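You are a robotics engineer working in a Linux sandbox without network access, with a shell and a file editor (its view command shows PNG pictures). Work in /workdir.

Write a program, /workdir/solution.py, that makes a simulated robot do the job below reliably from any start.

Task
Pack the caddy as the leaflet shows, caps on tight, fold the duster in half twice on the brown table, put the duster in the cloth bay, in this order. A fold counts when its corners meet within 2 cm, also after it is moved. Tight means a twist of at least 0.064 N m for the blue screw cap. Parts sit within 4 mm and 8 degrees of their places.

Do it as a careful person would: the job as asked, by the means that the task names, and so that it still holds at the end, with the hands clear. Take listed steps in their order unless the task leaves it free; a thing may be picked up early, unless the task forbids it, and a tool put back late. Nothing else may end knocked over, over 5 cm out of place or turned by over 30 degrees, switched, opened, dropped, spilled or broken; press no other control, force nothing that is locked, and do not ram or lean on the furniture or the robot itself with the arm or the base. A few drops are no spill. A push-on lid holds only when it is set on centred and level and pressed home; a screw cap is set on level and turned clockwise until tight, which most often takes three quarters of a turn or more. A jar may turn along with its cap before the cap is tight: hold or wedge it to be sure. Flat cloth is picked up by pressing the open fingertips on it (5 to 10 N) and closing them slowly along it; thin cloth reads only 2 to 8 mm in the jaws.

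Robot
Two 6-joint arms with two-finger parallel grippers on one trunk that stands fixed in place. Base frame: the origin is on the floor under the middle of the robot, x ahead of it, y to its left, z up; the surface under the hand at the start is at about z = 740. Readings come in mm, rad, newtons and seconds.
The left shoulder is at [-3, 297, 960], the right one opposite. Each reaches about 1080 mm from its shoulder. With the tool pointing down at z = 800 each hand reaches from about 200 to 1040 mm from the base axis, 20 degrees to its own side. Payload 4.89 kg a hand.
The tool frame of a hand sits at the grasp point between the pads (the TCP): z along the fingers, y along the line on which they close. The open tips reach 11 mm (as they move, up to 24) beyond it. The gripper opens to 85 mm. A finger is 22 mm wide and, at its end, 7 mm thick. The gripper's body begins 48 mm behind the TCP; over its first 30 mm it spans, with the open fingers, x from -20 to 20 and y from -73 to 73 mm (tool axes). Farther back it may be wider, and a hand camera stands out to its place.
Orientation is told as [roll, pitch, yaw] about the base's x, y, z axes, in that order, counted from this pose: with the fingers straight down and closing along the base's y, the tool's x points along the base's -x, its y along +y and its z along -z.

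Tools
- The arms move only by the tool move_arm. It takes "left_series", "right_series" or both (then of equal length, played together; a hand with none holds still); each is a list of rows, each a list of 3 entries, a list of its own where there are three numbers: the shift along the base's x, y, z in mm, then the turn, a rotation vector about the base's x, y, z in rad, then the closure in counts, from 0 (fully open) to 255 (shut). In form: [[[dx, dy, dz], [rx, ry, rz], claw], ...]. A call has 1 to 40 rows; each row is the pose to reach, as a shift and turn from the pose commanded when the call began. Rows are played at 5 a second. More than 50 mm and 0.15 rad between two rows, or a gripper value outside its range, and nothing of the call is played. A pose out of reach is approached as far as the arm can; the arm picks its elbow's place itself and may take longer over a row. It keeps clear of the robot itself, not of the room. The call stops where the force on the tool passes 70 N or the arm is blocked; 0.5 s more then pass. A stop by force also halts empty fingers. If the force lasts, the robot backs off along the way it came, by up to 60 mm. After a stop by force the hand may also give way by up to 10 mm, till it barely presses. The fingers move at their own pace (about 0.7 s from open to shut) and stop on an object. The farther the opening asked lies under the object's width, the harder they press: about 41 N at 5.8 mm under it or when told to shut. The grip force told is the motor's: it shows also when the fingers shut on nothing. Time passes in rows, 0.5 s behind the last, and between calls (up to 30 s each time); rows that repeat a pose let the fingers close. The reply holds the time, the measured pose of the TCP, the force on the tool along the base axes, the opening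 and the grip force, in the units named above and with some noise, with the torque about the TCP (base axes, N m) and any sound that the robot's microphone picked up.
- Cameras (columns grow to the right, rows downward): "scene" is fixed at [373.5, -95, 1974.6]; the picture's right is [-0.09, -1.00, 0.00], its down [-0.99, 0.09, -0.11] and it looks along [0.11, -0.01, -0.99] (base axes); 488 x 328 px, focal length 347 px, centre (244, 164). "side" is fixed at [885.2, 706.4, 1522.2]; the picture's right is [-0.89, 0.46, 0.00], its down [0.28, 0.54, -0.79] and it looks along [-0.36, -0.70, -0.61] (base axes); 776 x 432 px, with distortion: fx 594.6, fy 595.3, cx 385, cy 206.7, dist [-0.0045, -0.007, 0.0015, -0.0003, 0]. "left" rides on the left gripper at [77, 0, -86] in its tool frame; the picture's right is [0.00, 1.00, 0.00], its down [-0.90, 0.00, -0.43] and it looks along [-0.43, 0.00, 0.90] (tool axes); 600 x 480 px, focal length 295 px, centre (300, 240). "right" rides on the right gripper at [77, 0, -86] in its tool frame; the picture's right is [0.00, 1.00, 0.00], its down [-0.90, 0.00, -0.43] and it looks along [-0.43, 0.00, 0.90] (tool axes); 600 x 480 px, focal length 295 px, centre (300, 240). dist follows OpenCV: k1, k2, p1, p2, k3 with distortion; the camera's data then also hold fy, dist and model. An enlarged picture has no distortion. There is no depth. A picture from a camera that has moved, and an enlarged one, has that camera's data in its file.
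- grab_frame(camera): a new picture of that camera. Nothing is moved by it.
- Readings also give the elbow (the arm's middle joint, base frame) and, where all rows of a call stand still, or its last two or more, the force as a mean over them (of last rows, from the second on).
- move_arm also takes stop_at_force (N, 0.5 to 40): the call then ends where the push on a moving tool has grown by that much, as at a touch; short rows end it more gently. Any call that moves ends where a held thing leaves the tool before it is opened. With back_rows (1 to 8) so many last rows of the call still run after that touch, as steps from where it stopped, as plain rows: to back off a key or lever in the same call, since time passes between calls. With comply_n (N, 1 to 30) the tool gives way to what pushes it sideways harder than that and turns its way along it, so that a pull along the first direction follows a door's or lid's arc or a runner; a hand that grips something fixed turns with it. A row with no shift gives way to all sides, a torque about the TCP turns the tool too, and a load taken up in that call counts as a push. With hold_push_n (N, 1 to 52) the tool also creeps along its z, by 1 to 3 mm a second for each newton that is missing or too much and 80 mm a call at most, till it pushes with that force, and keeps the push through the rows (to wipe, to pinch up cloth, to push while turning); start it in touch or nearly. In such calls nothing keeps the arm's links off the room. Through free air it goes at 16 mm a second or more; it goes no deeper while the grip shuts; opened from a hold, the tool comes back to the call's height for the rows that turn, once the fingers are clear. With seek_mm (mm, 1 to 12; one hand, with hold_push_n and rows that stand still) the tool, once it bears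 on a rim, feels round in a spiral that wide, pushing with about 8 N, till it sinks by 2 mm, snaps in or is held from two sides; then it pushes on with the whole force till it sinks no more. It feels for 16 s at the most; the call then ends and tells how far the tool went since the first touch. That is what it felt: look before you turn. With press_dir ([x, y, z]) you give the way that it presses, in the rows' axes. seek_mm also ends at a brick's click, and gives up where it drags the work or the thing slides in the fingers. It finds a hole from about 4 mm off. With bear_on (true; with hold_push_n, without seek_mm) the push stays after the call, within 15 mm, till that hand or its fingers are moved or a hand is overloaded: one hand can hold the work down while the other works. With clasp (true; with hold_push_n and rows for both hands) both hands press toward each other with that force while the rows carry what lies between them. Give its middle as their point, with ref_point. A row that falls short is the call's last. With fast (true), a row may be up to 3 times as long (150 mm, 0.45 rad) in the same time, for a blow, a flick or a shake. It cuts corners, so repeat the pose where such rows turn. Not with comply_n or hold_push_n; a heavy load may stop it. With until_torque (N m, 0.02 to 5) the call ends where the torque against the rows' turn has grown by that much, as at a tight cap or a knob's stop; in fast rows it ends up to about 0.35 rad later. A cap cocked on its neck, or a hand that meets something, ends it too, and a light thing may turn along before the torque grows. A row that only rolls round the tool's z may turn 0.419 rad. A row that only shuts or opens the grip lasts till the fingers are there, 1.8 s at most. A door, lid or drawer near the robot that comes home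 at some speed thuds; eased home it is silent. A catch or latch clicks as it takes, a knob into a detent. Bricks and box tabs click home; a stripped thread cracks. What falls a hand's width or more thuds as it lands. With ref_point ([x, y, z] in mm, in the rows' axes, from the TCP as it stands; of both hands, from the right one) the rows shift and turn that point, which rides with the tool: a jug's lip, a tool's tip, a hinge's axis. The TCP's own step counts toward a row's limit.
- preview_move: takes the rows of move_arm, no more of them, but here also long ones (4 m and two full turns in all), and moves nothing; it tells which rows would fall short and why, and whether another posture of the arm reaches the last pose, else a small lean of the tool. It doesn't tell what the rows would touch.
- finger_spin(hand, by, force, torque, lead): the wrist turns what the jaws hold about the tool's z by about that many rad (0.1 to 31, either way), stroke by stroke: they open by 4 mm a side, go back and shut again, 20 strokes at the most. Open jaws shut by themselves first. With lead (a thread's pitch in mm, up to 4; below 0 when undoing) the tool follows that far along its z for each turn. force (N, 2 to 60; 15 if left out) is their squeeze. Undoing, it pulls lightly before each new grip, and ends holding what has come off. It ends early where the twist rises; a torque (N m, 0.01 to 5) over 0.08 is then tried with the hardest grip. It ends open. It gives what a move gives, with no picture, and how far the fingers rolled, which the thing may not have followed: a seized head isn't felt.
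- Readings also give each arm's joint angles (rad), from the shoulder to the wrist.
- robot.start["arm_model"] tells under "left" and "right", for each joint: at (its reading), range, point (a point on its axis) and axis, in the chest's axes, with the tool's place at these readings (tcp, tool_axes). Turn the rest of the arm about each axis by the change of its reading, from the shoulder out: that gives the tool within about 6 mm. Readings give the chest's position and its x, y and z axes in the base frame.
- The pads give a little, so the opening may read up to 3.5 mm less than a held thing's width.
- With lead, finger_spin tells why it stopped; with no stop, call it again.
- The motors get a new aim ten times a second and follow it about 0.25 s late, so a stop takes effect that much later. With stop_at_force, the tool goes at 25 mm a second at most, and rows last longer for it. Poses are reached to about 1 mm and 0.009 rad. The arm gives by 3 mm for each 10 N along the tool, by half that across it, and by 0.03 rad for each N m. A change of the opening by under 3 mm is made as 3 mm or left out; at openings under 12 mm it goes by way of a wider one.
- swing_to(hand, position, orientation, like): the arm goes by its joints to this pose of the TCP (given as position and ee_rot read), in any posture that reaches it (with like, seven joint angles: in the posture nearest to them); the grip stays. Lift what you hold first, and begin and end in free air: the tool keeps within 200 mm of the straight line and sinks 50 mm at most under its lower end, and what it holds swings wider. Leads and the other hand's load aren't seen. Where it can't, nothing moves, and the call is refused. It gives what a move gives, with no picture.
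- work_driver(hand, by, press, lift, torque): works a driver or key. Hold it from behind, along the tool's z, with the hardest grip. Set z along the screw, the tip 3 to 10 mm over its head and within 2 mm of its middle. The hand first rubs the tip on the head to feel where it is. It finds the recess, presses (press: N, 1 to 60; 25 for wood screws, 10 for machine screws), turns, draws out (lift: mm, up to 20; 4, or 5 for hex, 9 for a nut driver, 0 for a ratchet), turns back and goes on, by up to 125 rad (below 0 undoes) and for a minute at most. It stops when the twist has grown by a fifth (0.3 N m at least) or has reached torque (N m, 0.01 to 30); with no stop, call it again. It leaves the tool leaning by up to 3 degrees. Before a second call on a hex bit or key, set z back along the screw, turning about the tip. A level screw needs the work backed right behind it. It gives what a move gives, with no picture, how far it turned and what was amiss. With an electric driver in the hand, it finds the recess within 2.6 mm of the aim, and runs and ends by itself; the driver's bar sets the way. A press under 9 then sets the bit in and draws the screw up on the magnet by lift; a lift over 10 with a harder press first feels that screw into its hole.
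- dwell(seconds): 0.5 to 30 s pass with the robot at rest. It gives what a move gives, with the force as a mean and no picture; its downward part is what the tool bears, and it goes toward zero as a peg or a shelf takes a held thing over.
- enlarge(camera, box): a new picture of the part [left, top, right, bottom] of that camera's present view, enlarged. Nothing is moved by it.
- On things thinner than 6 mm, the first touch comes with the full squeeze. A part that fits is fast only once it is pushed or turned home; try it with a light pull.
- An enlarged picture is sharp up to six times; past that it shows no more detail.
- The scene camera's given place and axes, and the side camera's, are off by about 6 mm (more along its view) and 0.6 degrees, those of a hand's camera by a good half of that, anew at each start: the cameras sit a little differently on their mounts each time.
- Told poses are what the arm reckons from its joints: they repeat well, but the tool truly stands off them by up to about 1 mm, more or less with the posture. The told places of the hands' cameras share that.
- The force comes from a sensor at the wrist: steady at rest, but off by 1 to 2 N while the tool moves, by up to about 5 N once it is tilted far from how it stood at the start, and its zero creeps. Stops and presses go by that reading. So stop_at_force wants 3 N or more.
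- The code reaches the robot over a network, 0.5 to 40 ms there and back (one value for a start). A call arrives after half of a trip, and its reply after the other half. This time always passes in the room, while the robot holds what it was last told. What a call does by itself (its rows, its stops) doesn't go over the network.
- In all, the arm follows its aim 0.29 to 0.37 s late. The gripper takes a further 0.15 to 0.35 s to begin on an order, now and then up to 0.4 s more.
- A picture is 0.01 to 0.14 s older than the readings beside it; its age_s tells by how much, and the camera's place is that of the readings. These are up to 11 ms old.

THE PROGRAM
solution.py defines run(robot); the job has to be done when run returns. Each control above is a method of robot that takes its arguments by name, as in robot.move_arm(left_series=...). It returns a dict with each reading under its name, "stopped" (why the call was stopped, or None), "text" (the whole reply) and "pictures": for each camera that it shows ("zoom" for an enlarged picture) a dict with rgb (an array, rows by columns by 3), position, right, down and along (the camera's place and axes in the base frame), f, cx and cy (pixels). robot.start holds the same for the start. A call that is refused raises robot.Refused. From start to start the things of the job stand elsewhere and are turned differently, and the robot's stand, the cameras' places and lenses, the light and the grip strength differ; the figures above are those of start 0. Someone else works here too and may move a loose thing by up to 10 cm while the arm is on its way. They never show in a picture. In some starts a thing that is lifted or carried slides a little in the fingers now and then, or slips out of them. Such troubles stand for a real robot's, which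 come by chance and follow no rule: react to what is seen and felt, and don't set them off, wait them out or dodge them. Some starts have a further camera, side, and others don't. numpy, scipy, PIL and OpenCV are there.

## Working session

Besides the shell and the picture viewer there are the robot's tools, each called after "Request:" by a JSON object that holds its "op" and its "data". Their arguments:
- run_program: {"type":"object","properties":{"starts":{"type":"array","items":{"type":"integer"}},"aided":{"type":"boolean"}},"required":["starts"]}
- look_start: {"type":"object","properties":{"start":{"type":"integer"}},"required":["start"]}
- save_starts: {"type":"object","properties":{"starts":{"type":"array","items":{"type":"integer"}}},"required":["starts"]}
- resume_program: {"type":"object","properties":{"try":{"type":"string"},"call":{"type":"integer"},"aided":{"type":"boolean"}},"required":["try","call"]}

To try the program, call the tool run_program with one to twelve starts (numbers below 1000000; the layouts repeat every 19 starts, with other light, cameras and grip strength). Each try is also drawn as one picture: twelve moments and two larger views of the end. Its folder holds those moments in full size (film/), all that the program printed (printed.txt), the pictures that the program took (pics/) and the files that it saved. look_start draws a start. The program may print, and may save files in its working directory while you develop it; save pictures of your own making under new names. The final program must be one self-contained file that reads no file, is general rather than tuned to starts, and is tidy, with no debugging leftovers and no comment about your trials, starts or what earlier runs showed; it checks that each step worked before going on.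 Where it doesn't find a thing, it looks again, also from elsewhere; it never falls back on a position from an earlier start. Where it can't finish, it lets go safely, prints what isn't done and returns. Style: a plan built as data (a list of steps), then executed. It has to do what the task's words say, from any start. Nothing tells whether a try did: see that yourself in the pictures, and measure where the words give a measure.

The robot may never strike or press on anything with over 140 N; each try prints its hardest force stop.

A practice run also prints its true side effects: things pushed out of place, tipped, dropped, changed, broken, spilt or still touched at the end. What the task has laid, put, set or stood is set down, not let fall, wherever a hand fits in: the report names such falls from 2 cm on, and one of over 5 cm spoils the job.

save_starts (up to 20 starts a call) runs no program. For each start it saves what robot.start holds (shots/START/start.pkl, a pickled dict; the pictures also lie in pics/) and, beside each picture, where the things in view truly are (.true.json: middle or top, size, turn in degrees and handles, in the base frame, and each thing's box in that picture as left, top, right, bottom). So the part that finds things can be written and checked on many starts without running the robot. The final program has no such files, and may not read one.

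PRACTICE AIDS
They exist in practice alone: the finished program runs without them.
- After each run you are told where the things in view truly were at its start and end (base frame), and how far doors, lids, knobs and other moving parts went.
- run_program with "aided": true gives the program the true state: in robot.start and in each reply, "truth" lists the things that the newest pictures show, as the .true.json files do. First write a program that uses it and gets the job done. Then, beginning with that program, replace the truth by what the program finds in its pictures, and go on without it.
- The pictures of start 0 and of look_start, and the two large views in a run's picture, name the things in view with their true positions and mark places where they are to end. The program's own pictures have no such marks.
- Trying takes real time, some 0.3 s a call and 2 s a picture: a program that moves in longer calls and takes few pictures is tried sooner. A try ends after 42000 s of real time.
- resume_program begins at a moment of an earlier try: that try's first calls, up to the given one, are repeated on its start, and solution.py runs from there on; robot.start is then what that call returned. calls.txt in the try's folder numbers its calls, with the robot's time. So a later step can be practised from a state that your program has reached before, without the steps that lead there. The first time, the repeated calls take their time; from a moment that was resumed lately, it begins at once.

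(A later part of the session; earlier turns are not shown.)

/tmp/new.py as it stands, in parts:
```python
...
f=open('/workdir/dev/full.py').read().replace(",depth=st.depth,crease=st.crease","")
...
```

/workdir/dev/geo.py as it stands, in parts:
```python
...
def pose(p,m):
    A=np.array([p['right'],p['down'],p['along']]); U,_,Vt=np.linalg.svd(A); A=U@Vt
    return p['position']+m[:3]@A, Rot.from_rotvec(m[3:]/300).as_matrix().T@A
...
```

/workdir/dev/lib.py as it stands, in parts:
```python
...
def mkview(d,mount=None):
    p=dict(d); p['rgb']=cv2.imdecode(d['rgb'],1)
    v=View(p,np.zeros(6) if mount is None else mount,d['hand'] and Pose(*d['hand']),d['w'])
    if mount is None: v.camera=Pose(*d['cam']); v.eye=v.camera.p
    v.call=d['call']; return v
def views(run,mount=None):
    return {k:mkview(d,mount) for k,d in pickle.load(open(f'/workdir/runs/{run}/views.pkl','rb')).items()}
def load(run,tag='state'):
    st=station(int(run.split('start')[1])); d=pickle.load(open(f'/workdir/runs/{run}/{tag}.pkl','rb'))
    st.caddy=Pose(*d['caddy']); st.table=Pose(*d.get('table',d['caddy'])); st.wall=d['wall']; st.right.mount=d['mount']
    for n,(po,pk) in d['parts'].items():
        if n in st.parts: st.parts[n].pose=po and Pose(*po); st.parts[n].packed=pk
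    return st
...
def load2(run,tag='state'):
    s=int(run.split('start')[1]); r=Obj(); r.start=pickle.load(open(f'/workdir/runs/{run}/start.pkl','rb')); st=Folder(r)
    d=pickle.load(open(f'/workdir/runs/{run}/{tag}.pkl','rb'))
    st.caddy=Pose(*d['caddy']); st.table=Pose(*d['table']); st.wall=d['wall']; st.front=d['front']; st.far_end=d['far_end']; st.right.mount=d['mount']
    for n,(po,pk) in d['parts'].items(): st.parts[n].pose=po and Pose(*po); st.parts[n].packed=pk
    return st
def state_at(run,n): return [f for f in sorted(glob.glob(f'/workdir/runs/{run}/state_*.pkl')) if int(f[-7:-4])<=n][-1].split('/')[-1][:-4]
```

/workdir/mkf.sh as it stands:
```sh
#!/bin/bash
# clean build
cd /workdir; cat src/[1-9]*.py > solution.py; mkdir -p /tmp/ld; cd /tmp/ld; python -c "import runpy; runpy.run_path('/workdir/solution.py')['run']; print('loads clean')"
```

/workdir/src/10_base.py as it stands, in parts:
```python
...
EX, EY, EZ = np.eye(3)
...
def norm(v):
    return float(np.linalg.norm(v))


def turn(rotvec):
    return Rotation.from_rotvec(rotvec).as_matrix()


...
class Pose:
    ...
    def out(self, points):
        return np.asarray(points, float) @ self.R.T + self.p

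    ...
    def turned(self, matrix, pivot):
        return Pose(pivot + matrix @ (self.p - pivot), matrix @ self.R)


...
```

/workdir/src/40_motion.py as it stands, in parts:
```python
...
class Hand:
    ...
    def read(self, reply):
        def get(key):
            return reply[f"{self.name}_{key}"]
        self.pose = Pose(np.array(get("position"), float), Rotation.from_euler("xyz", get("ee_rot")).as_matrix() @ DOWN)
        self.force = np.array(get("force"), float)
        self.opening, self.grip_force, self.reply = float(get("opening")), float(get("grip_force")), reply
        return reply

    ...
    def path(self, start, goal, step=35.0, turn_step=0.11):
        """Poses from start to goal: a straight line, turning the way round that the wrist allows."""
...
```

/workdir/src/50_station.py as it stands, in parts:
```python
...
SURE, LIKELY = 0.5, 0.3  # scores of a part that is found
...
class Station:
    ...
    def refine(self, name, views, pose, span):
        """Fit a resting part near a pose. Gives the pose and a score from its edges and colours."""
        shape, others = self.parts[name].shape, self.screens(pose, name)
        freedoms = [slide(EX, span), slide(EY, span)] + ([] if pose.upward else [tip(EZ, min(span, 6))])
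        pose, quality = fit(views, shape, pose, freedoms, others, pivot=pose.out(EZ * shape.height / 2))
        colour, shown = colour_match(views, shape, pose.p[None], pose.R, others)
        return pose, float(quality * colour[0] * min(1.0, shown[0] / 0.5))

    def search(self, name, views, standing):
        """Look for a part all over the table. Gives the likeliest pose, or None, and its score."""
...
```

```bash
cd /workdir; cat > dev/x3.py <<'E'
exec(open('/workdir/dev/lib.py').read())
import os
for run in sorted(os.path.basename(r) for pre in ('069','062','061') for r in glob.glob(f'/workdir/runs/{pre}_*')):
    if not os.path.exists(f'/workdir/runs/{run}/views.pkl') or not glob.glob(f'/workdir/runs/{run}/state_*.pkl'): continue
    raw=pickle.load(open(f'/workdir/runs/{run}/views.pkl','rb')); out=[]
    for k,d in raw.items():
        if d['f']<330 or d['hand'] is None: continue
        try: st=load2(run,state_at(run,d['call']))
        except IndexError: continue
        v=mkview(d)
        for n in ('black brush','blue brush'):
            p=st.parts[n]
            if p.packed or p.pose is None or p.pose.upward: continue
            if norm((v.hand.p-p.pose.out(EZ*55))[:2])<25 and v.hand.p[2]<830 and v.opening>20:
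                a=st.refine(n,[v],p.pose,12); b=st.refine(n,[v],a[0].turned(turn(EZ*math.pi),a[0].out(p.shape.bulk)),12)
                out.append('%s %.2f/%.2f'%(n[:5],a[1],b[1]))
    print(run,out)
E
python dev/x3.py
```

```text
061_start64 []
062_start40 ['black 0.61/0.20', 'blue  0.90/0.23']
062_start41 ['black 0.69/0.35', 'blue  0.91/0.24']
062_start45 ['black 0.66/0.27', 'blue  0.84/0.24']
062_start48 ['black 0.74/0.29', 'blue  0.91/0.24']
062_start54 ['black 0.71/0.31', 'blue  0.87/0.24']
062_start57 ['black 0.63/0.23', 'blue  0.81/0.24']
062_start58 ['black 0.69/0.11', 'blue  0.82/0.23']
062_start59 ['black 0.56/0.10', 'blue  0.90/0.23']
062_start64 ['black 0.73/0.42', 'blue  0.90/0.24']
062_start67 ['black 0.58/0.17', 'blue  0.35/0.23']
062_start73 ['black 0.76/0.32', 'blue  0.82/0.24']
062_start79 ['black 0.68/0.29', 'blue  0.85/0.22']
069_start100 ['black 0.67/0.35', 'blue  0.89/0.24', 'blue  0.85/0.24']
069_start101 ['black 0.76/0.28', 'blue  0.90/0.24']
069_start107 ['black 0.31/0.15', 'blue  0.33/0.23']
069_start109 ['black 0.68/0.33', 'blue  0.88/0.24']
069_start111 ['black 0.75/0.17', 'blue  0.92/0.22']
069_start112 ['black 0.71/0.20', 'blue  0.73/0.23']
069_start48 ['black 0.72/0.30', 'blue  0.83/0.23']
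069_start58 ['black 0.66/0.17', 'black 0.66/0.21', 'blue  0.89/0.24']
069_start59 ['black 0.57/0.11', 'blue  0.92/0.23']
069_start64 ['black 0.79/0.39', 'blue  0.90/0.25']
069_start67 ['black 0.63/0.16', 'blue  0.78/0.23']
069_start73 ['black 0.74/0.31', 'blue  0.91/0.24']
```

```bash
cd /workdir; ./mkf.sh; python tools/unused.py; cp solution.py dev/clean_071.py; diff dev/clean_070.py solution.py
```

```text
loads clean
local search {'row'}
attrs never read set()
longest line 136 lines 2155
[]
142a143
>         self.bulk = np.average(self.skin[0], axis=0, weights=self.skin[2])  # the middle of what shows of it
1052c1053
<         shape, others = part.shape, self.things([name])
---
>         shape, others = part.shape, self.things([name, *(other for view in views for other in self.gone(view))])
1064c1065,1066
<             likely &= other.distance(pose.into(middles)) > girth
---
>             if other.height > shape.height / 2:  # it may have pushed a smaller thing away, and cover that one's place
>                 likely &= other.distance(pose.into(middles)) > girth
1262c1264
<         A cap that has tumbled looks much alike in all its postures from afar, so they are compared here.
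---
>         From afar, a lying part looks much alike either way round, and a cap in all its postures, so they are compared here.
1268c1270,1273
<             return found
---
>             if found[0].upward:
>                 return found
>             other_way = self.refine(name, [view], found[0].turned(turn(EZ * math.pi), found[0].out(shape.bulk)), 12)
>             return other_way if other_way[1] > 1.25 * found[1] else found
```

```bash
cd /workdir; cat > dev/x4.py <<'E'
exec(open('/workdir/dev/lib.py').read())
import os,multiprocessing as mp
def one(run):
    raw=pickle.load(open(f'/workdir/runs/{run}/views.pkl','rb')); f=sorted(glob.glob(f'/workdir/runs/{run}/state_*.pkl'))[0]
    st=load2(run,f.split('/')[-1][:-4]); old={n:p.pose for n,p in st.parts.items()}
    vs=[mkview(d) for d in raw.values() if d['f']<330 and d['hand'] is not None and d['call']<=int(f[-7:-4])][:3]
    for p in st.parts.values(): p.pose=None
    t=time.time(); worst=(0,''); low=(1,'')
    for n,p in st.parts.items():
        po,s=st.search(n,vs,p.stands); p.pose=po if s>SURE else None
        worst=max(worst,(round(norm(po.p-old[n].p),1) if po else 99,n)); low=min(low,(round(s,2),n))
    return run,worst,low,round(time.time()-t,1)
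runs=[os.path.basename(r) for pre in ('069','062') for r in sorted(glob.glob(f'/workdir/runs/{pre}_*'))]
with mp.Pool(4) as pool:
    for x in pool.imap(one,runs): print(*x)
E
OMP_NUM_THREADS=1 python dev/x4.py
```

```text
069_start100 (0.3, 'red cap') (0.48, 'red cap') 25.2
069_start101 (0.0, 'swab tube') (0.5, 'dropper bottle') 25.0
069_start107 (0.0, 'swab tube') (0.73, 'dropper bottle') 22.6
069_start109 (0.0, 'swab tube') (0.72, 'dropper bottle') 22.7
069_start111 (0.0, 'swab tube') (0.68, 'swab tube') 24.1
069_start112 (0.0, 'swab tube') (0.79, 'dropper bottle') 20.8
069_start48 (0.0, 'swab tube') (0.54, 'dropper bottle') 24.2
069_start58 (0.0, 'swab tube') (0.63, 'dropper bottle') 24.4
069_start59 (0.0, 'swab tube') (0.67, 'red cap') 20.9
069_start64 (0.0, 'swab tube') (0.63, 'dropper bottle') 21.4
069_start67 (0.0, 'swab tube') (0.71, 'dropper bottle') 19.3
069_start73 (0.0, 'swab tube') (0.65, 'swab tube') 21.4
062_start40 (0.0, 'swab tube') (0.67, 'red cap') 21.8
062_start41 (0.0, 'swab tube') (0.67, 'red cap') 20.9
062_start45 (0.0, 'swab tube') (0.52, 'dropper bottle') 23.3
062_start48 (0.3, 'dropper bottle') (0.5, 'dropper bottle') 25.6
062_start54 (0.0, 'swab tube') (0.71, 'dropper bottle') 22.7
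062_start57 (0.0, 'swab tube') (0.54, 'dropper bottle') 21.0
062_start58 (0.0, 'swab tube') (0.66, 'dropper bottle') 24.4
062_start59 (0.0, 'swab tube') (0.67, 'red cap') 21.9
062_start64 (0.0, 'swab tube') (0.68, 'dropper bottle') 23.2
062_start67 (0.0, 'swab tube') (0.72, 'dropper bottle') 22.6
062_start73 (0.0, 'swab tube') (0.7, 'swab tube') 19.7
062_start79 (0.0, 'swab tube') (0.78, 'spray can') 18.3
```

Request:
{"op": "run_program", "data": {"starts": [125,126,127,128,129,130,131,132,133,134,135,136]}}

```text
start 125: the program ran to its end; ended at 951 s after 386 calls; force stops 0; side effects: none; picture: runs/071_start125/film.png
truly, at the start (base frame, mm): dropper bottle middle [607.0, -140.0, 786.0], turned -97.0 degrees; red spray can middle [601.0, -273.0, 793.0], turned -72.0 degrees; dust blower middle [600.0, -360.0, 796.0], turned -121.0 degrees; polish jar middle [591.0, -500.0, 764.0], turned -82.0 degrees; swab tube middle [503.0, -554.0, 778.0], turned 36.0 degrees; soft dusting brush middle [483.0, -430.0, 759.0], turned 7.0 degrees; stiff flux brush middle [518.0, -426.0, 759.0], turned 7.0 degrees; blue screw cap middle [482.0, -205.0, 750.0], turned -178.0 degrees; red snap cap middle [519.0, -278.0, 755.0], turned -76.0 degrees; green push cap middle [706.0, -575.0, 748.0], turned 83.0 degrees; duster middle [686.0, 29.0, 741.0], its own corners [[517.0, 193.0, 741.0], [527.0, -129.0, 741.0], [847.0, -128.0, 741.0], [838.0, 195.0, 741.0]], 100% lying open; brown table top [794.0, -170.0, 740.0], turned -90.0 degrees; cloth bay top [759.0, -283.0, 746.0], turned -90.0 degrees; brush rest middle [499.0, -413.0, 749.0], turned -83.0 degrees; label middle [702.0, 375.0, 815.0], turned -90.0 degrees
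truly, at the end (base frame, mm): dropper bottle middle [690.0, -432.0, 791.0], turned -145.0 degrees; red spray can middle [690.0, -503.0, 799.0], turned -70.0 degrees; dust blower middle [756.0, -430.0, 802.0], turned -110.0 degrees; polish jar middle [758.0, -502.0, 770.0], turned -91.0 degrees; swab tube middle [826.0, -501.0, 784.0], turned 36.0 degrees; soft dusting brush middle [827.0, -410.0, 816.0], turned -25.0 degrees; stiff flux brush middle [827.0, -453.0, 816.0], turned -4.0 degrees; blue screw cap middle [690.0, -432.0, 831.0], turned 130.0 degrees; red snap cap middle [690.0, -503.0, 844.0], turned -76.0 degrees; green push cap middle [826.0, -501.0, 820.0], turned 76.0 degrees; duster middle [749.0, -281.0, 751.0], its own corners [[836.0, -347.0, 751.0], [831.0, -351.0, 747.0], [835.0, -355.0, 748.0], [834.0, -344.0, 750.0]], 26% lying open; brown table top [794.0, -170.0, 740.0], turned -90.0 degrees; cloth bay top [756.0, -285.0, 746.0], turned -89.0 degrees; cleaning kit leaflet middle [984.0, -318.0, 873.0], turned -92.0 degrees; teal caddy middle [756.0, -362.0, 766.0], turned -89.0 degrees; mailer right front ear middle [517.0, 589.0, 741.0], turned to -0.0 degrees (shut 90.0, open 0.0)
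truly, parts that move: mailer right front ear turns from 90 (shut) to 0 (open) degrees: -0 at the start, -0 to -0 on the way, -0 at the end; mailer right inner wall turns from 90 (shut) to 0 (open) degrees: 0 at the start, 0 to 0 on the way, 0 at the end
Could not stand the black brush in the right socket: the black brush slipped out of the jaws.
The caddy is packed, and the duster lies folded in the cloth bay.

start 126: the program ran to its end; ended at 929 s after 373 calls; force stops 0; side effects: none; picture: runs/071_start126/film.png
truly, at the start (base frame, mm): dropper bottle middle [580.0, -298.0, 785.0], turned -116.0 degrees; red spray can middle [547.0, -406.0, 793.0], turned -128.0 degrees; dust blower middle [590.0, -515.0, 796.0], turned -100.0 degrees; polish jar middle [600.0, -629.0, 764.0], turned 131.0 degrees; swab tube middle [560.0, -739.0, 778.0], turned 141.0 degrees; soft dusting brush middle [481.0, -615.0, 759.0], turned 6.0 degrees; stiff flux brush middle [517.0, -612.0, 759.0], turned 6.0 degrees; blue screw cap middle [519.0, -305.0, 750.0], turned -83.0 degrees; red snap cap middle [492.0, -727.0, 755.0], turned -5.0 degrees; green push cap middle [498.0, -472.0, 748.0], turned -100.0 degrees; duster middle [683.0, -79.0, 741.0], its own corners [[513.0, 85.0, 742.0], [521.0, -238.0, 741.0], [844.0, -237.0, 741.0], [837.0, 86.0, 741.0]], 100% lying open; brown table top [794.0, -320.0, 740.0], turned -90.0 degrees; cloth bay top [759.0, -433.0, 746.0], turned -90.0 degrees; brush rest middle [498.0, -599.0, 749.0], turned -84.0 degrees; label middle [702.0, 225.0, 815.0], turned -90.0 degrees; wire reel middle [554.0, 245.0, 750.0], turned -90.0 degrees
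truly, at the end (base frame, mm): dropper bottle middle [691.0, -579.0, 791.0], turned -158.0 degrees; red spray can middle [692.0, -649.0, 799.0], turned -128.0 degrees; dust blower middle [759.0, -578.0, 802.0], turned -101.0 degrees; polish jar middle [760.0, -650.0, 770.0], turned 130.0 degrees; swab tube middle [828.0, -650.0, 784.0], turned 143.0 degrees; soft dusting brush middle [829.0, -559.0, 816.0], turned -65.0 degrees; stiff flux brush middle [829.0, -602.0, 816.0], turned -15.0 degrees; blue screw cap middle [691.0, -579.0, 831.0], turned -125.0 degrees; red snap cap middle [692.0, -649.0, 844.0], turned -5.0 degrees; green push cap middle [828.0, -650.0, 820.0], turned -102.0 degrees; duster middle [757.0, -431.0, 751.0], its own corners [[839.0, -506.0, 752.0], [839.0, -499.0, 747.0], [841.0, -502.0, 749.0], [839.0, -501.0, 750.0]], 26% lying open; brown table top [794.0, -320.0, 740.0], turned -90.0 degrees; cloth bay top [759.0, -433.0, 746.0], turned -90.0 degrees; cleaning kit leaflet middle [982.0, -462.0, 873.0], turned -88.0 degrees; teal caddy middle [759.0, -510.0, 766.0], turned -90.0 degrees; mailer front wall middle [516.0, 560.0, 741.0], turned to 0.0 degrees (shut 90.0, open 0.0)
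truly, parts that move: mailer front wall turns from 90 (shut) to 0 (open) degrees: 0 at the start, 0 to 0 on the way, 0 at the end; mailer right front ear turns from 90 (shut) to 0 (open) degrees: -0 at the start, -0 to -0 on the way, -0 at the end; mailer left front ear turns from 90 (shut) to 0 (open) degrees: -0 at the start, -0 to -0 on the way, -0 at the end
Could not stand the black brush in the right socket: the black brush slipped out of the jaws.
Could not stand the black brush in the right socket: the black brush slipped out of the jaws.
The caddy is packed, and the duster lies folded in the cloth bay.

start 127: the program ran to its end; ended at 796 s after 320 calls; force stops 0; side effects: none; picture: runs/071_start127/film.png
truly, at the start (base frame, mm): dropper bottle middle [565.0, -187.0, 785.0], turned -88.0 degrees; red spray can middle [542.0, -266.0, 793.0], turned -173.0 degrees; dust blower middle [551.0, -347.0, 796.0], turned -88.0 degrees; polish jar middle [548.0, -441.0, 764.0], turned 179.0 degrees; swab tube middle [564.0, -539.0, 778.0], turned -58.0 degrees; soft dusting brush middle [439.0, -449.0, 759.0], turned 10.0 degrees; stiff flux brush middle [474.0, -443.0, 759.0], turned 10.0 degrees; blue screw cap middle [447.0, -64.0, 750.0], turned -178.0 degrees; red snap cap middle [457.0, -243.0, 755.0], turned 103.0 degrees; green push cap middle [444.0, -320.0, 748.0], turned 74.0 degrees; duster middle [641.0, 62.0, 741.0], its own corners [[468.0, 224.0, 742.0], [481.0, -99.0, 741.0], [803.0, -93.0, 741.0], [791.0, 230.0, 741.0]], 100% lying open; brown table top [744.0, -170.0, 740.0], turned -90.0 degrees; cloth bay top [709.0, -283.0, 746.0], turned -90.0 degrees; brush rest middle [454.0, -431.0, 749.0], turned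 -80.0 degrees; teal caddy middle [709.0, -360.0, 766.0], turned -90.0 degrees; label middle [652.0, 375.0, 815.0], turned -90.0 degrees
truly, at the end (base frame, mm): dropper bottle middle [640.0, -428.0, 791.0], turned -100.0 degrees; red spray can middle [642.0, -499.0, 799.0], turned -173.0 degrees; dust blower middle [709.0, -428.0, 802.0], turned -77.0 degrees; polish jar middle [709.0, -500.0, 770.0], turned 179.0 degrees; swab tube middle [777.0, -501.0, 784.0], turned -57.0 degrees; soft dusting brush middle [779.0, -408.0, 816.0], turned -54.0 degrees; stiff flux brush middle [779.0, -452.0, 816.0], turned -18.0 degrees; blue screw cap middle [640.0, -428.0, 831.0], turned 168.0 degrees; red snap cap middle [642.0, -499.0, 844.0], turned 93.0 degrees; green push cap middle [777.0, -501.0, 820.0], turned 75.0 degrees; duster middle [703.0, -280.0, 751.0], its own corners [[788.0, -348.0, 752.0], [786.0, -349.0, 747.0], [788.0, -351.0, 748.0], [787.0, -344.0, 750.0]], 26% lying open; brown table top [744.0, -170.0, 740.0], turned -90.0 degrees; cloth bay top [709.0, -283.0, 746.0], turned -90.0 degrees; cleaning kit leaflet middle [936.0, -275.0, 873.0], turned -91.0 degrees; teal caddy middle [709.0, -360.0, 766.0], turned -90.0 degrees; wire reel middle [504.0, 395.0, 750.0], turned -90.0 degrees
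truly, parts that move: mailer right inner wall turns from 90 (shut) to 0 (open) degrees: 0 at the start, 0 to 0 on the way, 0 at the end; mailer right wall top turns from 90 (shut) to 0 (open) degrees: 0 at the start, 0 to 0 on the way, 0 at the end; mailer right front ear turns from 90 (shut) to 0 (open) degrees: -0 at the start, -0 to -0 on the way, -0 at the end
The caddy is packed, and the duster lies folded in the cloth bay.

start 128: the program ran to its end; ended at 871 s after 347 calls; force stops 0; side effects: none; picture: runs/071_start128/film.png
truly, at the start (base frame, mm): dropper bottle middle [550.0, -209.0, 785.0], turned -4.0 degrees; red spray can middle [476.0, -188.0, 793.0], turned 39.0 degrees; dust blower middle [545.0, -346.0, 796.0], turned -104.0 degrees; polish jar middle [540.0, -460.0, 764.0], turned -78.0 degrees; swab tube middle [531.0, -547.0, 778.0], turned 34.0 degrees; soft dusting brush middle [442.0, -460.0, 759.0], turned -1.0 degrees; stiff flux brush middle [478.0, -461.0, 759.0], turned -1.0 degrees; blue screw cap middle [432.0, -92.0, 750.0], turned 159.0 degrees; red snap cap middle [461.0, -320.0, 755.0], turned -169.0 degrees; green push cap middle [538.0, -273.0, 748.0], turned 119.0 degrees; duster middle [642.0, 82.0, 741.0], its own corners [[473.0, 247.0, 742.0], [479.0, -76.0, 741.0], [802.0, -76.0, 741.0], [796.0, 247.0, 741.0]], 100% lying open; brown table top [744.0, -170.0, 740.0], turned -90.0 degrees; cloth bay top [709.0, -283.0, 746.0], turned -90.0 degrees; brush rest middle [461.0, -446.0, 749.0], turned -91.0 degrees; teal caddy middle [709.0, -360.0, 766.0], turned -90.0 degrees
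truly, at the end (base frame, mm): dropper bottle middle [642.0, -428.0, 791.0], turned -14.0 degrees; red spray can middle [642.0, -500.0, 799.0], turned 39.0 degrees; dust blower middle [709.0, -428.0, 802.0], turned -103.0 degrees; polish jar middle [710.0, -500.0, 770.0], turned -75.0 degrees; swab tube middle [778.0, -499.0, 784.0], turned 33.0 degrees; soft dusting brush middle [780.0, -409.0, 816.0], turned -85.0 degrees; stiff flux brush middle [779.0, -452.0, 816.0], turned -7.0 degrees; blue screw cap middle [642.0, -428.0, 831.0], turned 150.0 degrees; red snap cap middle [642.0, -500.0, 844.0], turned -179.0 degrees; green push cap middle [778.0, -499.0, 820.0], turned 118.0 degrees; duster middle [708.0, -282.0, 751.0], its own corners [[792.0, -357.0, 750.0], [791.0, -344.0, 747.0], [792.0, -349.0, 748.0], [793.0, -353.0, 750.0]], 26% lying open; brown table top [744.0, -170.0, 740.0], turned -90.0 degrees; cloth bay top [709.0, -283.0, 746.0], turned -90.0 degrees; cleaning kit leaflet middle [948.0, -380.0, 873.0], turned -90.0 degrees; teal caddy middle [709.0, -360.0, 766.0], turned -90.0 degrees; mailer right front ear middle [467.0, 589.0, 741.0], turned to -0.0 degrees (shut 90.0, open 0.0)
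truly, parts that move: mailer right front ear turns from 90 (shut) to 0 (open) degrees: -0 at the start, -0 to -0 on the way, -0 at the end; mailer right inner wall turns from 90 (shut) to 0 (open) degrees: 0 at the start, 0 to 0 on the way, 0 at the end
Could not fold the duster in half: no free way for the hand.
The caddy is packed, and the duster lies folded in the cloth bay.

start 129: the program ran to its end; ended at 829 s after 332 calls; force stops 0; side effects: none; picture: runs/071_start129/film.png
truly, at the start (base frame, mm): dropper bottle middle [549.0, -211.0, 785.0], turned 15.0 degrees; red spray can middle [580.0, -301.0, 793.0], turned -64.0 degrees; dust blower middle [594.0, -404.0, 796.0], turned -101.0 degrees; polish jar middle [604.0, -514.0, 764.0], turned -72.0 degrees; swab tube middle [602.0, -611.0, 778.0], turned 83.0 degrees; soft dusting brush middle [490.0, -557.0, 759.0], turned -9.0 degrees; stiff flux brush middle [526.0, -563.0, 759.0], turned -9.0 degrees; blue screw cap middle [714.0, -183.0, 750.0], turned 180.0 degrees; red snap cap middle [490.0, -292.0, 755.0], turned -47.0 degrees; green push cap middle [469.0, -431.0, 748.0], turned -63.0 degrees; duster middle [656.0, 27.0, 741.0], its own corners [[495.0, 200.0, 742.0], [486.0, -123.0, 741.0], [809.0, -139.0, 741.0], [818.0, 184.0, 741.0]], 100% lying open; brown table top [794.0, -220.0, 740.0], turned -90.0 degrees; cloth bay top [759.0, -333.0, 746.0], turned -90.0 degrees; brush rest middle [511.0, -546.0, 749.0], turned -99.0 degrees; teal caddy middle [759.0, -410.0, 766.0], turned -90.0 degrees
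truly, at the end (base frame, mm): dropper bottle middle [692.0, -479.0, 791.0], turned 1.0 degrees; red spray can middle [690.0, -550.0, 799.0], turned -63.0 degrees; dust blower middle [759.0, -478.0, 802.0], turned -101.0 degrees; polish jar middle [759.0, -550.0, 770.0], turned -73.0 degrees; swab tube middle [827.0, -550.0, 784.0], turned 85.0 degrees; soft dusting brush middle [829.0, -458.0, 816.0], turned -87.0 degrees; stiff flux brush middle [829.0, -503.0, 816.0], turned -19.0 degrees; blue screw cap middle [692.0, -479.0, 831.0], turned 165.0 degrees; red snap cap middle [690.0, -550.0, 844.0], turned -56.0 degrees; green push cap middle [827.0, -550.0, 820.0], turned -72.0 degrees; duster middle [759.0, -332.0, 751.0], its own corners [[838.0, -410.0, 750.0], [839.0, -402.0, 747.0], [841.0, -405.0, 749.0], [840.0, -402.0, 750.0]], 26% lying open; brown table top [794.0, -220.0, 740.0], turned -90.0 degrees; cloth bay top [759.0, -333.0, 746.0], turned -90.0 degrees; cleaning kit leaflet middle [1014.0, -361.0, 873.0], turned -85.0 degrees; teal caddy middle [759.0, -410.0, 766.0], turned -90.0 degrees; wire reel middle [554.0, 345.0, 750.0], turned -90.0 degrees
truly, parts that move: mailer right outer wall turns from 90 (shut) to 0 (open) degrees: -0 at the start, -0 to -0 on the way, -0 at the end; mailer right wall top turns from 90 (shut) to 0 (open) degrees: 0 at the start, 0 to 0 on the way, 0 at the end; mailer right inner wall turns from 90 (shut) to 0 (open) degrees: 0 at the start, 0 to 0 on the way, 0 at the end; mailer right front ear turns from 90 (shut) to 0 (open) degrees: -0 at the start, -0 to -0 on the way, -0 at the end; mailer front wall turns from 90 (shut) to 0 (open) degrees: 0 at the start, 0 to 0 on the way, 0 at the end
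The caddy is packed, and the duster lies folded in the cloth bay.

start 130: the program ran to its end; ended at 823 s after 343 calls; force stops 0; side effects: none; picture: runs/071_start130/film.png
truly, at the start (base frame, mm): dropper bottle middle [422.0, -198.0, 785.0], turned 20.0 degrees; red spray can middle [451.0, -320.0, 793.0], turned 176.0 degrees; dust blower middle [451.0, -407.0, 796.0], turned -81.0 degrees; polish jar middle [456.0, -488.0, 764.0], turned -88.0 degrees; swab tube middle [440.0, -551.0, 778.0], turned -160.0 degrees; soft dusting brush middle [342.0, -503.0, 759.0], turned -3.0 degrees; stiff flux brush middle [378.0, -506.0, 759.0], turned -3.0 degrees; blue screw cap middle [355.0, -201.0, 750.0], turned -77.0 degrees; red snap cap middle [360.0, -322.0, 755.0], turned 147.0 degrees; green push cap middle [344.0, -389.0, 748.0], turned -6.0 degrees; duster middle [528.0, 26.0, 741.0], its own corners [[337.0, 167.0, 742.0], [388.0, -153.0, 741.0], [708.0, -109.0, 741.0], [658.0, 210.0, 741.0]], 100% lying open; brown table top [644.0, -220.0, 740.0], turned -90.0 degrees; cloth bay top [609.0, -333.0, 746.0], turned -90.0 degrees; brush rest middle [361.0, -490.0, 749.0], turned -93.0 degrees; teal caddy middle [609.0, -410.0, 766.0], turned -90.0 degrees; label middle [552.0, 325.0, 815.0], turned -90.0 degrees
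truly, at the end (base frame, mm): dropper bottle middle [540.0, -478.0, 791.0], turned -1.0 degrees; red spray can middle [541.0, -550.0, 799.0], turned 176.0 degrees; dust blower middle [609.0, -478.0, 802.0], turned -60.0 degrees; polish jar middle [608.0, -550.0, 770.0], turned -88.0 degrees; swab tube middle [678.0, -550.0, 784.0], turned -162.0 degrees; soft dusting brush middle [679.0, -459.0, 816.0], turned -62.0 degrees; stiff flux brush middle [678.0, -502.0, 816.0], turned -6.0 degrees; blue screw cap middle [540.0, -478.0, 831.0], turned -110.0 degrees; red snap cap middle [541.0, -550.0, 844.0], turned 146.0 degrees; green push cap middle [678.0, -550.0, 820.0], turned -5.0 degrees; duster middle [612.0, -330.0, 751.0], its own corners [[688.0, -407.0, 750.0], [688.0, -399.0, 749.0], [690.0, -404.0, 750.0], [676.0, -407.0, 752.0]], 26% lying open; brown table top [644.0, -220.0, 740.0], turned -90.0 degrees; cloth bay top [609.0, -333.0, 746.0], turned -90.0 degrees; cleaning kit leaflet middle [850.0, -360.0, 873.0], turned -97.0 degrees; teal caddy middle [609.0, -410.0, 766.0], turned -90.0 degrees; mailer right outer wall middle [456.0, 530.0, 741.0], turned to -0.0 degrees (shut 90.0, open 0.0)
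truly, parts that move: mailer right outer wall turns from 90 (shut) to 0 (open) degrees: -0 at the start, -0 to -0 on the way, -0 at the end; mailer right wall top turns from 90 (shut) to 0 (open) degrees: 0 at the start, 0 to 0 on the way, 0 at the end; mailer right front ear turns from 90 (shut) to 0 (open) degrees: -0 at the start, -0 to -0 on the way, -0 at the end
The caddy is packed, and the duster lies folded in the cloth bay.

start 131: the program ran to its end; ended at 792 s after 321 calls; force stops 0; side effects: none; picture: runs/071_start131/film.png
truly, at the start (base frame, mm): dropper bottle middle [563.0, -271.0, 785.0], turned -45.0 degrees; red spray can middle [550.0, -368.0, 793.0], turned -81.0 degrees; dust blower middle [554.0, -477.0, 796.0], turned -87.0 degrees; polish jar middle [556.0, -574.0, 764.0], turned -4.0 degrees; swab tube middle [525.0, -687.0, 778.0], turned 27.0 degrees; soft dusting brush middle [455.0, -563.0, 759.0], turned 4.0 degrees; stiff flux brush middle [491.0, -561.0, 759.0], turned 4.0 degrees; blue screw cap middle [462.0, -248.0, 750.0], turned -167.0 degrees; red snap cap middle [451.0, -333.0, 755.0], turned -28.0 degrees; green push cap middle [480.0, -407.0, 748.0], turned -111.0 degrees; duster middle [611.0, -9.0, 741.0], its own corners [[438.0, 153.0, 742.0], [450.0, -170.0, 741.0], [773.0, -164.0, 741.0], [761.0, 159.0, 741.0]], 100% lying open; brown table top [744.0, -270.0, 740.0], turned -90.0 degrees; cloth bay top [709.0, -383.0, 746.0], turned -90.0 degrees; brush rest middle [472.0, -547.0, 749.0], turned -86.0 degrees; label middle [652.0, 275.0, 815.0], turned -90.0 degrees; teal caddy middle [709.0, -460.0, 766.0], turned -90.0 degrees
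truly, at the end (base frame, mm): dropper bottle middle [640.0, -529.0, 791.0], turned -59.0 degrees; red spray can middle [640.0, -600.0, 799.0], turned -81.0 degrees; dust blower middle [709.0, -528.0, 802.0], turned -87.0 degrees; polish jar middle [709.0, -600.0, 770.0], turned -4.0 degrees; swab tube middle [777.0, -600.0, 784.0], turned 26.0 degrees; soft dusting brush middle [779.0, -509.0, 816.0], turned -107.0 degrees; stiff flux brush middle [780.0, -552.0, 816.0], turned -19.0 degrees; blue screw cap middle [640.0, -529.0, 831.0], turned -180.0 degrees; red snap cap middle [640.0, -600.0, 844.0], turned -27.0 degrees; green push cap middle [777.0, -600.0, 820.0], turned -126.0 degrees; duster middle [703.0, -378.0, 751.0], its own corners [[784.0, -443.0, 752.0], [789.0, -447.0, 747.0], [792.0, -451.0, 749.0], [784.0, -444.0, 750.0]], 28% lying open; brown table top [744.0, -270.0, 740.0], turned -90.0 degrees; cloth bay top [709.0, -383.0, 746.0], turned -90.0 degrees; cleaning kit leaflet middle [954.0, -472.0, 873.0], turned -87.0 degrees; teal caddy middle [709.0, -460.0, 766.0], turned -90.0 degrees; mailer right front ear middle [467.0, 489.0, 741.0], turned to -0.0 degrees (shut 90.0, open 0.0)
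truly, parts that move: mailer right front ear turns from 90 (shut) to 0 (open) degrees: -0 at the start, -0 to -0 on the way, -0 at the end; mailer front wall turns from 90 (shut) to 0 (open) degrees: 0 at the start, 0 to 0 on the way, 0 at the end; mailer right outer wall turns from 90 (shut) to 0 (open) degrees: -0 at the start, -0 to -0 on the way, -0 at the end; mailer right inner wall turns from 90 (shut) to 0 (open) degrees: 0 at the start, 0 to 0 on the way, 0 at the end
The caddy is packed, and the duster lies folded in the cloth bay.

start 132: the program ran to its end; ended at 881 s after 356 calls; force stops 0; side effects: none; picture: runs/071_start132/film.png
truly, at the start (base frame, mm): dropper bottle middle [543.0, -156.0, 785.0], turned -80.0 degrees; red spray can middle [542.0, -264.0, 793.0], turned -90.0 degrees; dust blower middle [530.0, -388.0, 796.0], turned -108.0 degrees; polish jar middle [546.0, -475.0, 764.0], turned -31.0 degrees; swab tube middle [488.0, -573.0, 778.0], turned 16.0 degrees; soft dusting brush middle [427.0, -429.0, 759.0], turned -4.0 degrees; stiff flux brush middle [463.0, -431.0, 759.0], turned -4.0 degrees; blue screw cap middle [477.0, -192.0, 750.0], turned -73.0 degrees; red snap cap middle [439.0, -266.0, 755.0], turned -63.0 degrees; green push cap middle [438.0, -49.0, 748.0], turned 136.0 degrees; duster middle [665.0, 94.0, 741.0], its own corners [[488.0, 252.0, 742.0], [508.0, -71.0, 741.0], [831.0, -57.0, 741.0], [811.0, 265.0, 741.0]], 100% lying open; brown table top [744.0, -170.0, 740.0], turned -90.0 degrees; cloth bay top [709.0, -283.0, 746.0], turned -90.0 degrees; brush rest middle [446.0, -415.0, 749.0], turned -94.0 degrees; teal caddy middle [709.0, -360.0, 766.0], turned -90.0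 degrees
truly, at the end (base frame, mm): dropper bottle middle [641.0, -428.0, 791.0], turned -93.0 degrees; red spray can middle [641.0, -500.0, 799.0], turned -89.0 degrees; dust blower middle [709.0, -428.0, 802.0], turned -108.0 degrees; polish jar middle [709.0, -499.0, 770.0], turned -31.0 degrees; swab tube middle [777.0, -499.0, 784.0], turned 16.0 degrees; soft dusting brush middle [779.0, -408.0, 816.0], turned -89.0 degrees; stiff flux brush middle [779.0, -452.0, 816.0], turned 27.0 degrees; blue screw cap middle [641.0, -428.0, 831.0], turned -88.0 degrees; red snap cap middle [641.0, -500.0, 844.0], turned -64.0 degrees; green push cap middle [777.0, -499.0, 820.0], turned 127.0 degrees; duster middle [707.0, -280.0, 751.0], its own corners [[788.0, -347.0, 752.0], [794.0, -345.0, 747.0], [796.0, -349.0, 749.0], [789.0, -348.0, 750.0]], 27% lying open; brown table top [744.0, -170.0, 740.0], turned -90.0 degrees; cloth bay top [709.0, -283.0, 746.0], turned -90.0 degrees; cleaning kit leaflet middle [933.0, -306.0, 873.0], turned -92.0 degrees; teal caddy middle [709.0, -360.0, 766.0], turned -90.0 degrees; wire reel middle [504.0, 395.0, 750.0], turned -90.0 degrees
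truly, parts that move: mailer right inner wall turns from 90 (shut) to 0 (open) degrees: 0 at the start, 0 to 0 on the way, 0 at the end; mailer right wall top turns from 90 (shut) to 0 (open) degrees: 0 at the start, 0 to 0 on the way, 0 at the end; mailer right front ear turns from 90 (shut) to 0 (open) degrees: -0 at the start, -0 to -0 on the way, -0 at the end
Could not stand the black brush in the right socket: the black brush slipped out of the jaws.
The caddy is packed, and the duster lies folded in the cloth bay.

start 133: the program ran to its end; ended at 892 s after 343 calls; force stops 0; side effects: none; picture: runs/071_start133/film.png
truly, at the start (base frame, mm): dropper bottle middle [524.0, -175.0, 785.0], turned 159.0 degrees; red spray can middle [521.0, -246.0, 793.0], turned -53.0 degrees; dust blower middle [550.0, -386.0, 796.0], turned -77.0 degrees; polish jar middle [549.0, -483.0, 764.0], turned -93.0 degrees; swab tube middle [526.0, -563.0, 778.0], turned -131.0 degrees; soft dusting brush middle [442.0, -434.0, 759.0], turned -2.0 degrees; stiff flux brush middle [478.0, -435.0, 759.0], turned -2.0 degrees; blue screw cap middle [465.0, -153.0, 750.0], turned -114.0 degrees; red snap cap middle [433.0, -266.0, 755.0], turned -157.0 degrees; green push cap middle [587.0, -145.0, 748.0], turned 104.0 degrees; duster middle [630.0, 72.0, 741.0], its own corners [[440.0, 213.0, 742.0], [489.0, -107.0, 741.0], [809.0, -63.0, 741.0], [760.0, 256.0, 741.0]], 100% lying open; brown table top [744.0, -170.0, 740.0], turned -90.0 degrees; cloth bay top [709.0, -283.0, 746.0], turned -90.0 degrees; brush rest middle [461.0, -420.0, 749.0], turned -92.0 degrees; teal caddy middle [709.0, -360.0, 766.0], turned -90.0 degrees; label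 middle [652.0, 375.0, 815.0], turned -90.0 degrees
truly, at the end (base frame, mm): dropper bottle middle [642.0, -429.0, 791.0], turned 152.0 degrees; red spray can middle [641.0, -499.0, 799.0], turned -53.0 degrees; dust blower middle [708.0, -428.0, 802.0], turned -78.0 degrees; polish jar middle [710.0, -500.0, 770.0], turned -92.0 degrees; swab tube middle [776.0, -500.0, 784.0], turned -131.0 degrees; soft dusting brush middle [779.0, -408.0, 816.0], turned -55.0 degrees; stiff flux brush middle [779.0, -452.0, 816.0], turned -4.0 degrees; blue screw cap middle [642.0, -429.0, 831.0], turned -123.0 degrees; red snap cap middle [641.0, -499.0, 844.0], turned -157.0 degrees; green push cap middle [776.0, -500.0, 820.0], turned 105.0 degrees; duster middle [706.0, -279.0, 751.0], its own corners [[786.0, -347.0, 751.0], [790.0, -352.0, 747.0], [792.0, -352.0, 749.0], [787.0, -344.0, 750.0]], 27% lying open; brown table top [744.0, -170.0, 740.0], turned -90.0 degrees; cloth bay top [709.0, -283.0, 746.0], turned -90.0 degrees; cleaning kit leaflet middle [967.0, -317.0, 873.0], turned -92.0 degrees; teal caddy middle [709.0, -360.0, 766.0], turned -90.0 degrees; mailer right front ear middle [467.0, 589.0, 741.0], turned to -0.0 degrees (shut 90.0, open 0.0)
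truly, parts that move: mailer right front ear turns from 90 (shut) to 0 (open) degrees: -0 at the start, -0 to -0 on the way, -0 at the end; mailer right inner wall turns from 90 (shut) to 0 (open) degrees: 0 at the start, 0 to 0 on the way, 0 at the end
Could not fold the duster in half: no free way for the hand.
The caddy is packed, and the duster lies folded in the cloth bay.

start 134: the program ran to its end; ended at 803 s after 334 calls; force stops 0; side effects: none; picture: runs/071_start134/film.png
truly, at the start (base frame, mm): dropper bottle middle [515.0, -220.0, 785.0], turned 104.0 degrees; red spray can middle [499.0, -285.0, 793.0], turned -97.0 degrees; dust blower middle [504.0, -374.0, 796.0], turned -99.0 degrees; polish jar middle [503.0, -467.0, 764.0], turned -89.0 degrees; swab tube middle [515.0, -548.0, 778.0], turned -178.0 degrees; soft dusting brush middle [380.0, -454.0, 759.0], turned 5.0 degrees; stiff flux brush middle [416.0, -451.0, 759.0], turned 5.0 degrees; blue screw cap middle [461.0, -177.0, 750.0], turned -1.0 degrees; red snap cap middle [403.0, -265.0, 755.0], turned -92.0 degrees; green push cap middle [402.0, -334.0, 748.0], turned 150.0 degrees; duster middle [589.0, 70.0, 741.0], its own corners [[439.0, 253.0, 742.0], [410.0, -69.0, 741.0], [731.0, -105.0, 741.0], [760.0, 216.0, 741.0]], 100% lying open; brown table top [694.0, -170.0, 740.0], turned -90.0 degrees; cloth bay top [659.0, -283.0, 746.0], turned -90.0 degrees; brush rest middle [397.0, -438.0, 749.0], turned -85.0 degrees; teal caddy middle [659.0, -360.0, 766.0], turned -90.0 degrees; label middle [602.0, 375.0, 815.0], turned -90.0 degrees
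truly, at the end (base frame, mm): dropper bottle middle [592.0, -428.0, 791.0], turned 85.0 degrees; red spray can middle [590.0, -499.0, 799.0], turned -97.0 degrees; dust blower middle [659.0, -429.0, 802.0], turned -88.0 degrees; polish jar middle [659.0, -500.0, 770.0], turned -89.0 degrees; swab tube middle [727.0, -499.0, 784.0], turned -178.0 degrees; soft dusting brush middle [729.0, -409.0, 816.0], turned -66.0 degrees; stiff flux brush middle [729.0, -452.0, 816.0], turned -35.0 degrees; blue screw cap middle [592.0, -428.0, 831.0], turned -16.0 degrees; red snap cap middle [590.0, -499.0, 844.0], turned -91.0 degrees; green push cap middle [727.0, -499.0, 820.0], turned 146.0 degrees; duster middle [657.0, -280.0, 751.0], its own corners [[740.0, -350.0, 752.0], [740.0, -349.0, 747.0], [741.0, -352.0, 749.0], [739.0, -347.0, 750.0]], 26% lying open; brown table top [694.0, -170.0, 740.0], turned -90.0 degrees; cloth bay top [659.0, -283.0, 746.0], turned -90.0 degrees; cleaning kit leaflet middle [889.0, -353.0, 873.0], turned -90.0 degrees; teal caddy middle [659.0, -360.0, 766.0], turned -90.0 degrees; mailer right front ear middle [417.0, 589.0, 741.0], turned to -0.0 degrees (shut 90.0, open 0.0)
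truly, parts that move: mailer right inner wall turns from 90 (shut) to 0 (open) degrees: 0 at the start, 0 to 0 on the way, 0 at the end; mailer right wall top turns from 90 (shut) to 0 (open) degrees: 0 at the start, 0 to 0 on the way, 0 at the end; mailer right front ear turns from 90 (shut) to 0 (open) degrees: -0 at the start, -0 to -0 on the way, -0 at the end
The caddy is packed, and the duster lies folded in the cloth bay.

start 135: the program ran to its end; ended at 794 s after 329 calls; force stops 0; side effects: none; picture: runs/071_start135/film.png
truly, at the start (base frame, mm): dropper bottle middle [447.0, -169.0, 785.0], turned -148.0 degrees; red spray can middle [425.0, -260.0, 793.0], turned -79.0 degrees; dust blower middle [445.0, -377.0, 796.0], turned -66.0 degrees; polish jar middle [442.0, -506.0, 764.0], turned -73.0 degrees; swab tube middle [500.0, -574.0, 778.0], turned 102.0 degrees; soft dusting brush middle [337.0, -445.0, 759.0], turned 5.0 degrees; stiff flux brush middle [373.0, -442.0, 759.0], turned 5.0 degrees; blue screw cap middle [382.0, -158.0, 750.0], turned 176.0 degrees; red snap cap middle [341.0, -270.0, 755.0], turned -101.0 degrees; green push cap middle [371.0, -337.0, 748.0], turned -84.0 degrees; duster middle [538.0, 67.0, 741.0], its own corners [[350.0, 212.0, 742.0], [394.0, -109.0, 741.0], [715.0, -72.0, 741.0], [671.0, 249.0, 741.0]], 100% lying open; brown table top [644.0, -170.0, 740.0], turned -90.0 degrees; cloth bay top [609.0, -283.0, 746.0], turned -90.0 degrees; teal caddy middle [609.0, -360.0, 766.0], turned -90.0 degrees; brush rest middle [355.0, -428.0, 749.0], turned -85.0 degrees
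truly, at the end (base frame, mm): dropper bottle middle [541.0, -427.0, 791.0], turned -156.0 degrees; red spray can middle [542.0, -500.0, 799.0], turned -79.0 degrees; dust blower middle [609.0, -429.0, 802.0], turned -66.0 degrees; polish jar middle [608.0, -500.0, 770.0], turned -74.0 degrees; swab tube middle [676.0, -500.0, 784.0], turned 104.0 degrees; soft dusting brush middle [679.0, -409.0, 816.0], turned -81.0 degrees; stiff flux brush middle [679.0, -453.0, 816.0], turned -6.0 degrees; blue screw cap middle [541.0, -427.0, 831.0], turned 171.0 degrees; red snap cap middle [542.0, -500.0, 844.0], turned -101.0 degrees; green push cap middle [676.0, -500.0, 820.0], turned -84.0 degrees; duster middle [613.0, -281.0, 751.0], its own corners [[695.0, -353.0, 767.0], [686.0, -346.0, 748.0], [690.0, -350.0, 754.0], [684.0, -356.0, 757.0]], 26% lying open; brown table top [644.0, -170.0, 740.0], turned -90.0 degrees; cloth bay top [609.0, -283.0, 746.0], turned -90.0 degrees; cleaning kit leaflet middle [859.0, -245.0, 873.0], turned -87.0 degrees; teal caddy middle [609.0, -360.0, 766.0], turned -90.0 degrees; label middle [552.0, 375.0, 815.0], turned -90.0 degrees
truly, parts that move: mailer right inner wall turns from 90 (shut) to 0 (open) degrees: 0 at the start, 0 to 0 on the way, 0 at the end; mailer right wall top turns from 90 (shut) to 0 (open) degrees: 0 at the start, 0 to 0 on the way, 0 at the end
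The caddy is packed, and the duster lies folded in the cloth bay.

start 136: the program ran to its end; ended at 1089 s after 416 calls; force stops 0; side effects: none; picture: runs/071_start136/film.png
truly, at the start (base frame, mm): dropper bottle middle [614.0, -259.0, 785.0], turned -92.0 degrees; red spray can middle [586.0, -332.0, 793.0], turned -90.0 degrees; dust blower middle [604.0, -444.0, 796.0], turned -102.0 degrees; polish jar middle [602.0, -536.0, 764.0], turned -87.0 degrees; swab tube middle [499.0, -617.0, 778.0], turned -28.0 degrees; soft dusting brush middle [486.0, -509.0, 759.0], turned 0.0 degrees; stiff flux brush middle [522.0, -509.0, 759.0], turned 0.0 degrees; blue screw cap middle [699.0, -194.0, 750.0], turned -167.0 degrees; red snap cap middle [510.0, -319.0, 755.0], turned 51.0 degrees; green push cap middle [527.0, -398.0, 748.0], turned 42.0 degrees; duster middle [707.0, -5.0, 741.0], its own corners [[530.0, 153.0, 742.0], [550.0, -170.0, 741.0], [873.0, -156.0, 741.0], [853.0, 166.0, 741.0]], 100% lying open; brown table top [794.0, -220.0, 740.0], turned -90.0 degrees; cloth bay top [759.0, -333.0, 746.0], turned -90.0 degrees; brush rest middle [505.0, -494.0, 749.0], turned -90.0 degrees; teal caddy middle [759.0, -410.0, 766.0], turned -90.0 degrees; label middle [702.0, 325.0, 815.0], turned -90.0 degrees
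truly, at the end (base frame, mm): dropper bottle middle [691.0, -478.0, 791.0], turned -92.0 degrees; red spray can middle [691.0, -550.0, 799.0], turned -89.0 degrees; dust blower middle [759.0, -478.0, 802.0], turned -102.0 degrees; polish jar middle [759.0, -550.0, 770.0], turned -87.0 degrees; swab tube middle [828.0, -550.0, 784.0], turned -27.0 degrees; soft dusting brush middle [830.0, -458.0, 816.0], turned 4.0 degrees; stiff flux brush middle [829.0, -502.0, 816.0], turned 24.0 degrees; blue screw cap middle [691.0, -478.0, 831.0], turned -169.0 degrees; red snap cap middle [691.0, -550.0, 844.0], turned 59.0 degrees; green push cap middle [828.0, -550.0, 820.0], turned 42.0 degrees; duster middle [756.0, -331.0, 751.0], its own corners [[839.0, -405.0, 751.0], [838.0, -394.0, 747.0], [839.0, -400.0, 748.0], [840.0, -403.0, 750.0]], 27% lying open; brown table top [794.0, -220.0, 740.0], turned -90.0 degrees; cloth bay top [759.0, -333.0, 746.0], turned -90.0 degrees; cleaning kit leaflet middle [999.0, -317.0, 873.0], turned -90.0 degrees; teal caddy middle [759.0, -410.0, 766.0], turned -90.0 degrees; mailer right front ear middle [517.0, 539.0, 741.0], turned to -0.0 degrees (shut 90.0, open 0.0)
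truly, parts that move: mailer right front ear turns from 90 (shut) to 0 (open) degrees: -0 at the start, -0 to -0 on the way, -0 at the end; mailer right outer wall turns from 90 (shut) to 0 (open) degrees: -0 at the start, -0 to -0 on the way, -0 at the end; mailer right inner wall turns from 90 (shut) to 0 (open) degrees: 0 at the start, 0 to 0 on the way, 0 at the end; mailer front wall turns from 90 (shut) to 0 (open) degrees: 0 at the start, 0 to 0 on the way, 0 at the end
Could not stand the black brush in the right socket: the black brush slipped out of the jaws.
Could not stand the black brush in the right socket: the black brush slipped out of the jaws.
Could not stand the blue brush in the left socket: the blue brush slipped out of the jaws.
The caddy is packed, and the duster lies folded in the cloth bay.
```

```bash
cd /workdir; python - <<'E'
import numpy as np
C={125:[[836,-347,751],[831,-351,747],[835,-355,748],[834,-344,750]],126:[[839,-506,752],[839,-499,747],[841,-502,749],[839,-501,750]],127:[[788,-348,752],[786,-349,747],[788,-351,748],[787,-344,750]],128:[[792,-357,750],[791,-344,747],[792,-349,748],[793,-353,750]],129:[[838,-410,750],[839,-402,747],[841,-405,749],[840,-402,750]],130:[[688,-407,750],[688,-399,749],[690,-404,750],[676,-407,752]],131:[[784,-443,752],[789,-447,747],[792,-451,749],[784,-444,750]],132:[[788,-347,752],[794,-345,747],[796,-349,749],[789,-348,750]],133:[[786,-347,751],[790,-352,747],[792,-352,749],[787,-344,750]],134:[[740,-350,752],[740,-349,747],[741,-352,749],[739,-347,750]],135:[[695,-353,767],[686,-346,748],[690,-350,754],[684,-356,757]],136:[[839,-405,751],[838,-394,747],[839,-400,748],[840,-403,750]]}
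for s,c in C.items():
    c=np.array(c,float); print(s, round(np.linalg.norm(c[:,None]-c,axis=-1).max(),1), round(np.linalg.norm((c[:,None]-c)[...,:2],axis=-1).max(),1))
E
ls runs/071_start135/pics | grep png | tail -8; ls runs/070_start121/pics | grep png | tail -3
```

```text
125 11.2 11.0
126 8.6 7.0
127 7.3 7.1
128 13.4 13.0
129 8.6 8.2
130 14.7 14.4
131 11.7 11.3
132 8.8 8.2
133 9.5 9.4
134 5.5 5.4
135 22.2 11.4
136 11.7 11.0
325_right.png
339_right.png
348_right.png
350_right.png
352_right.png
360_right.png
362_right.png
375_right.png
380_right.png
382_right.png
395_right.png
```

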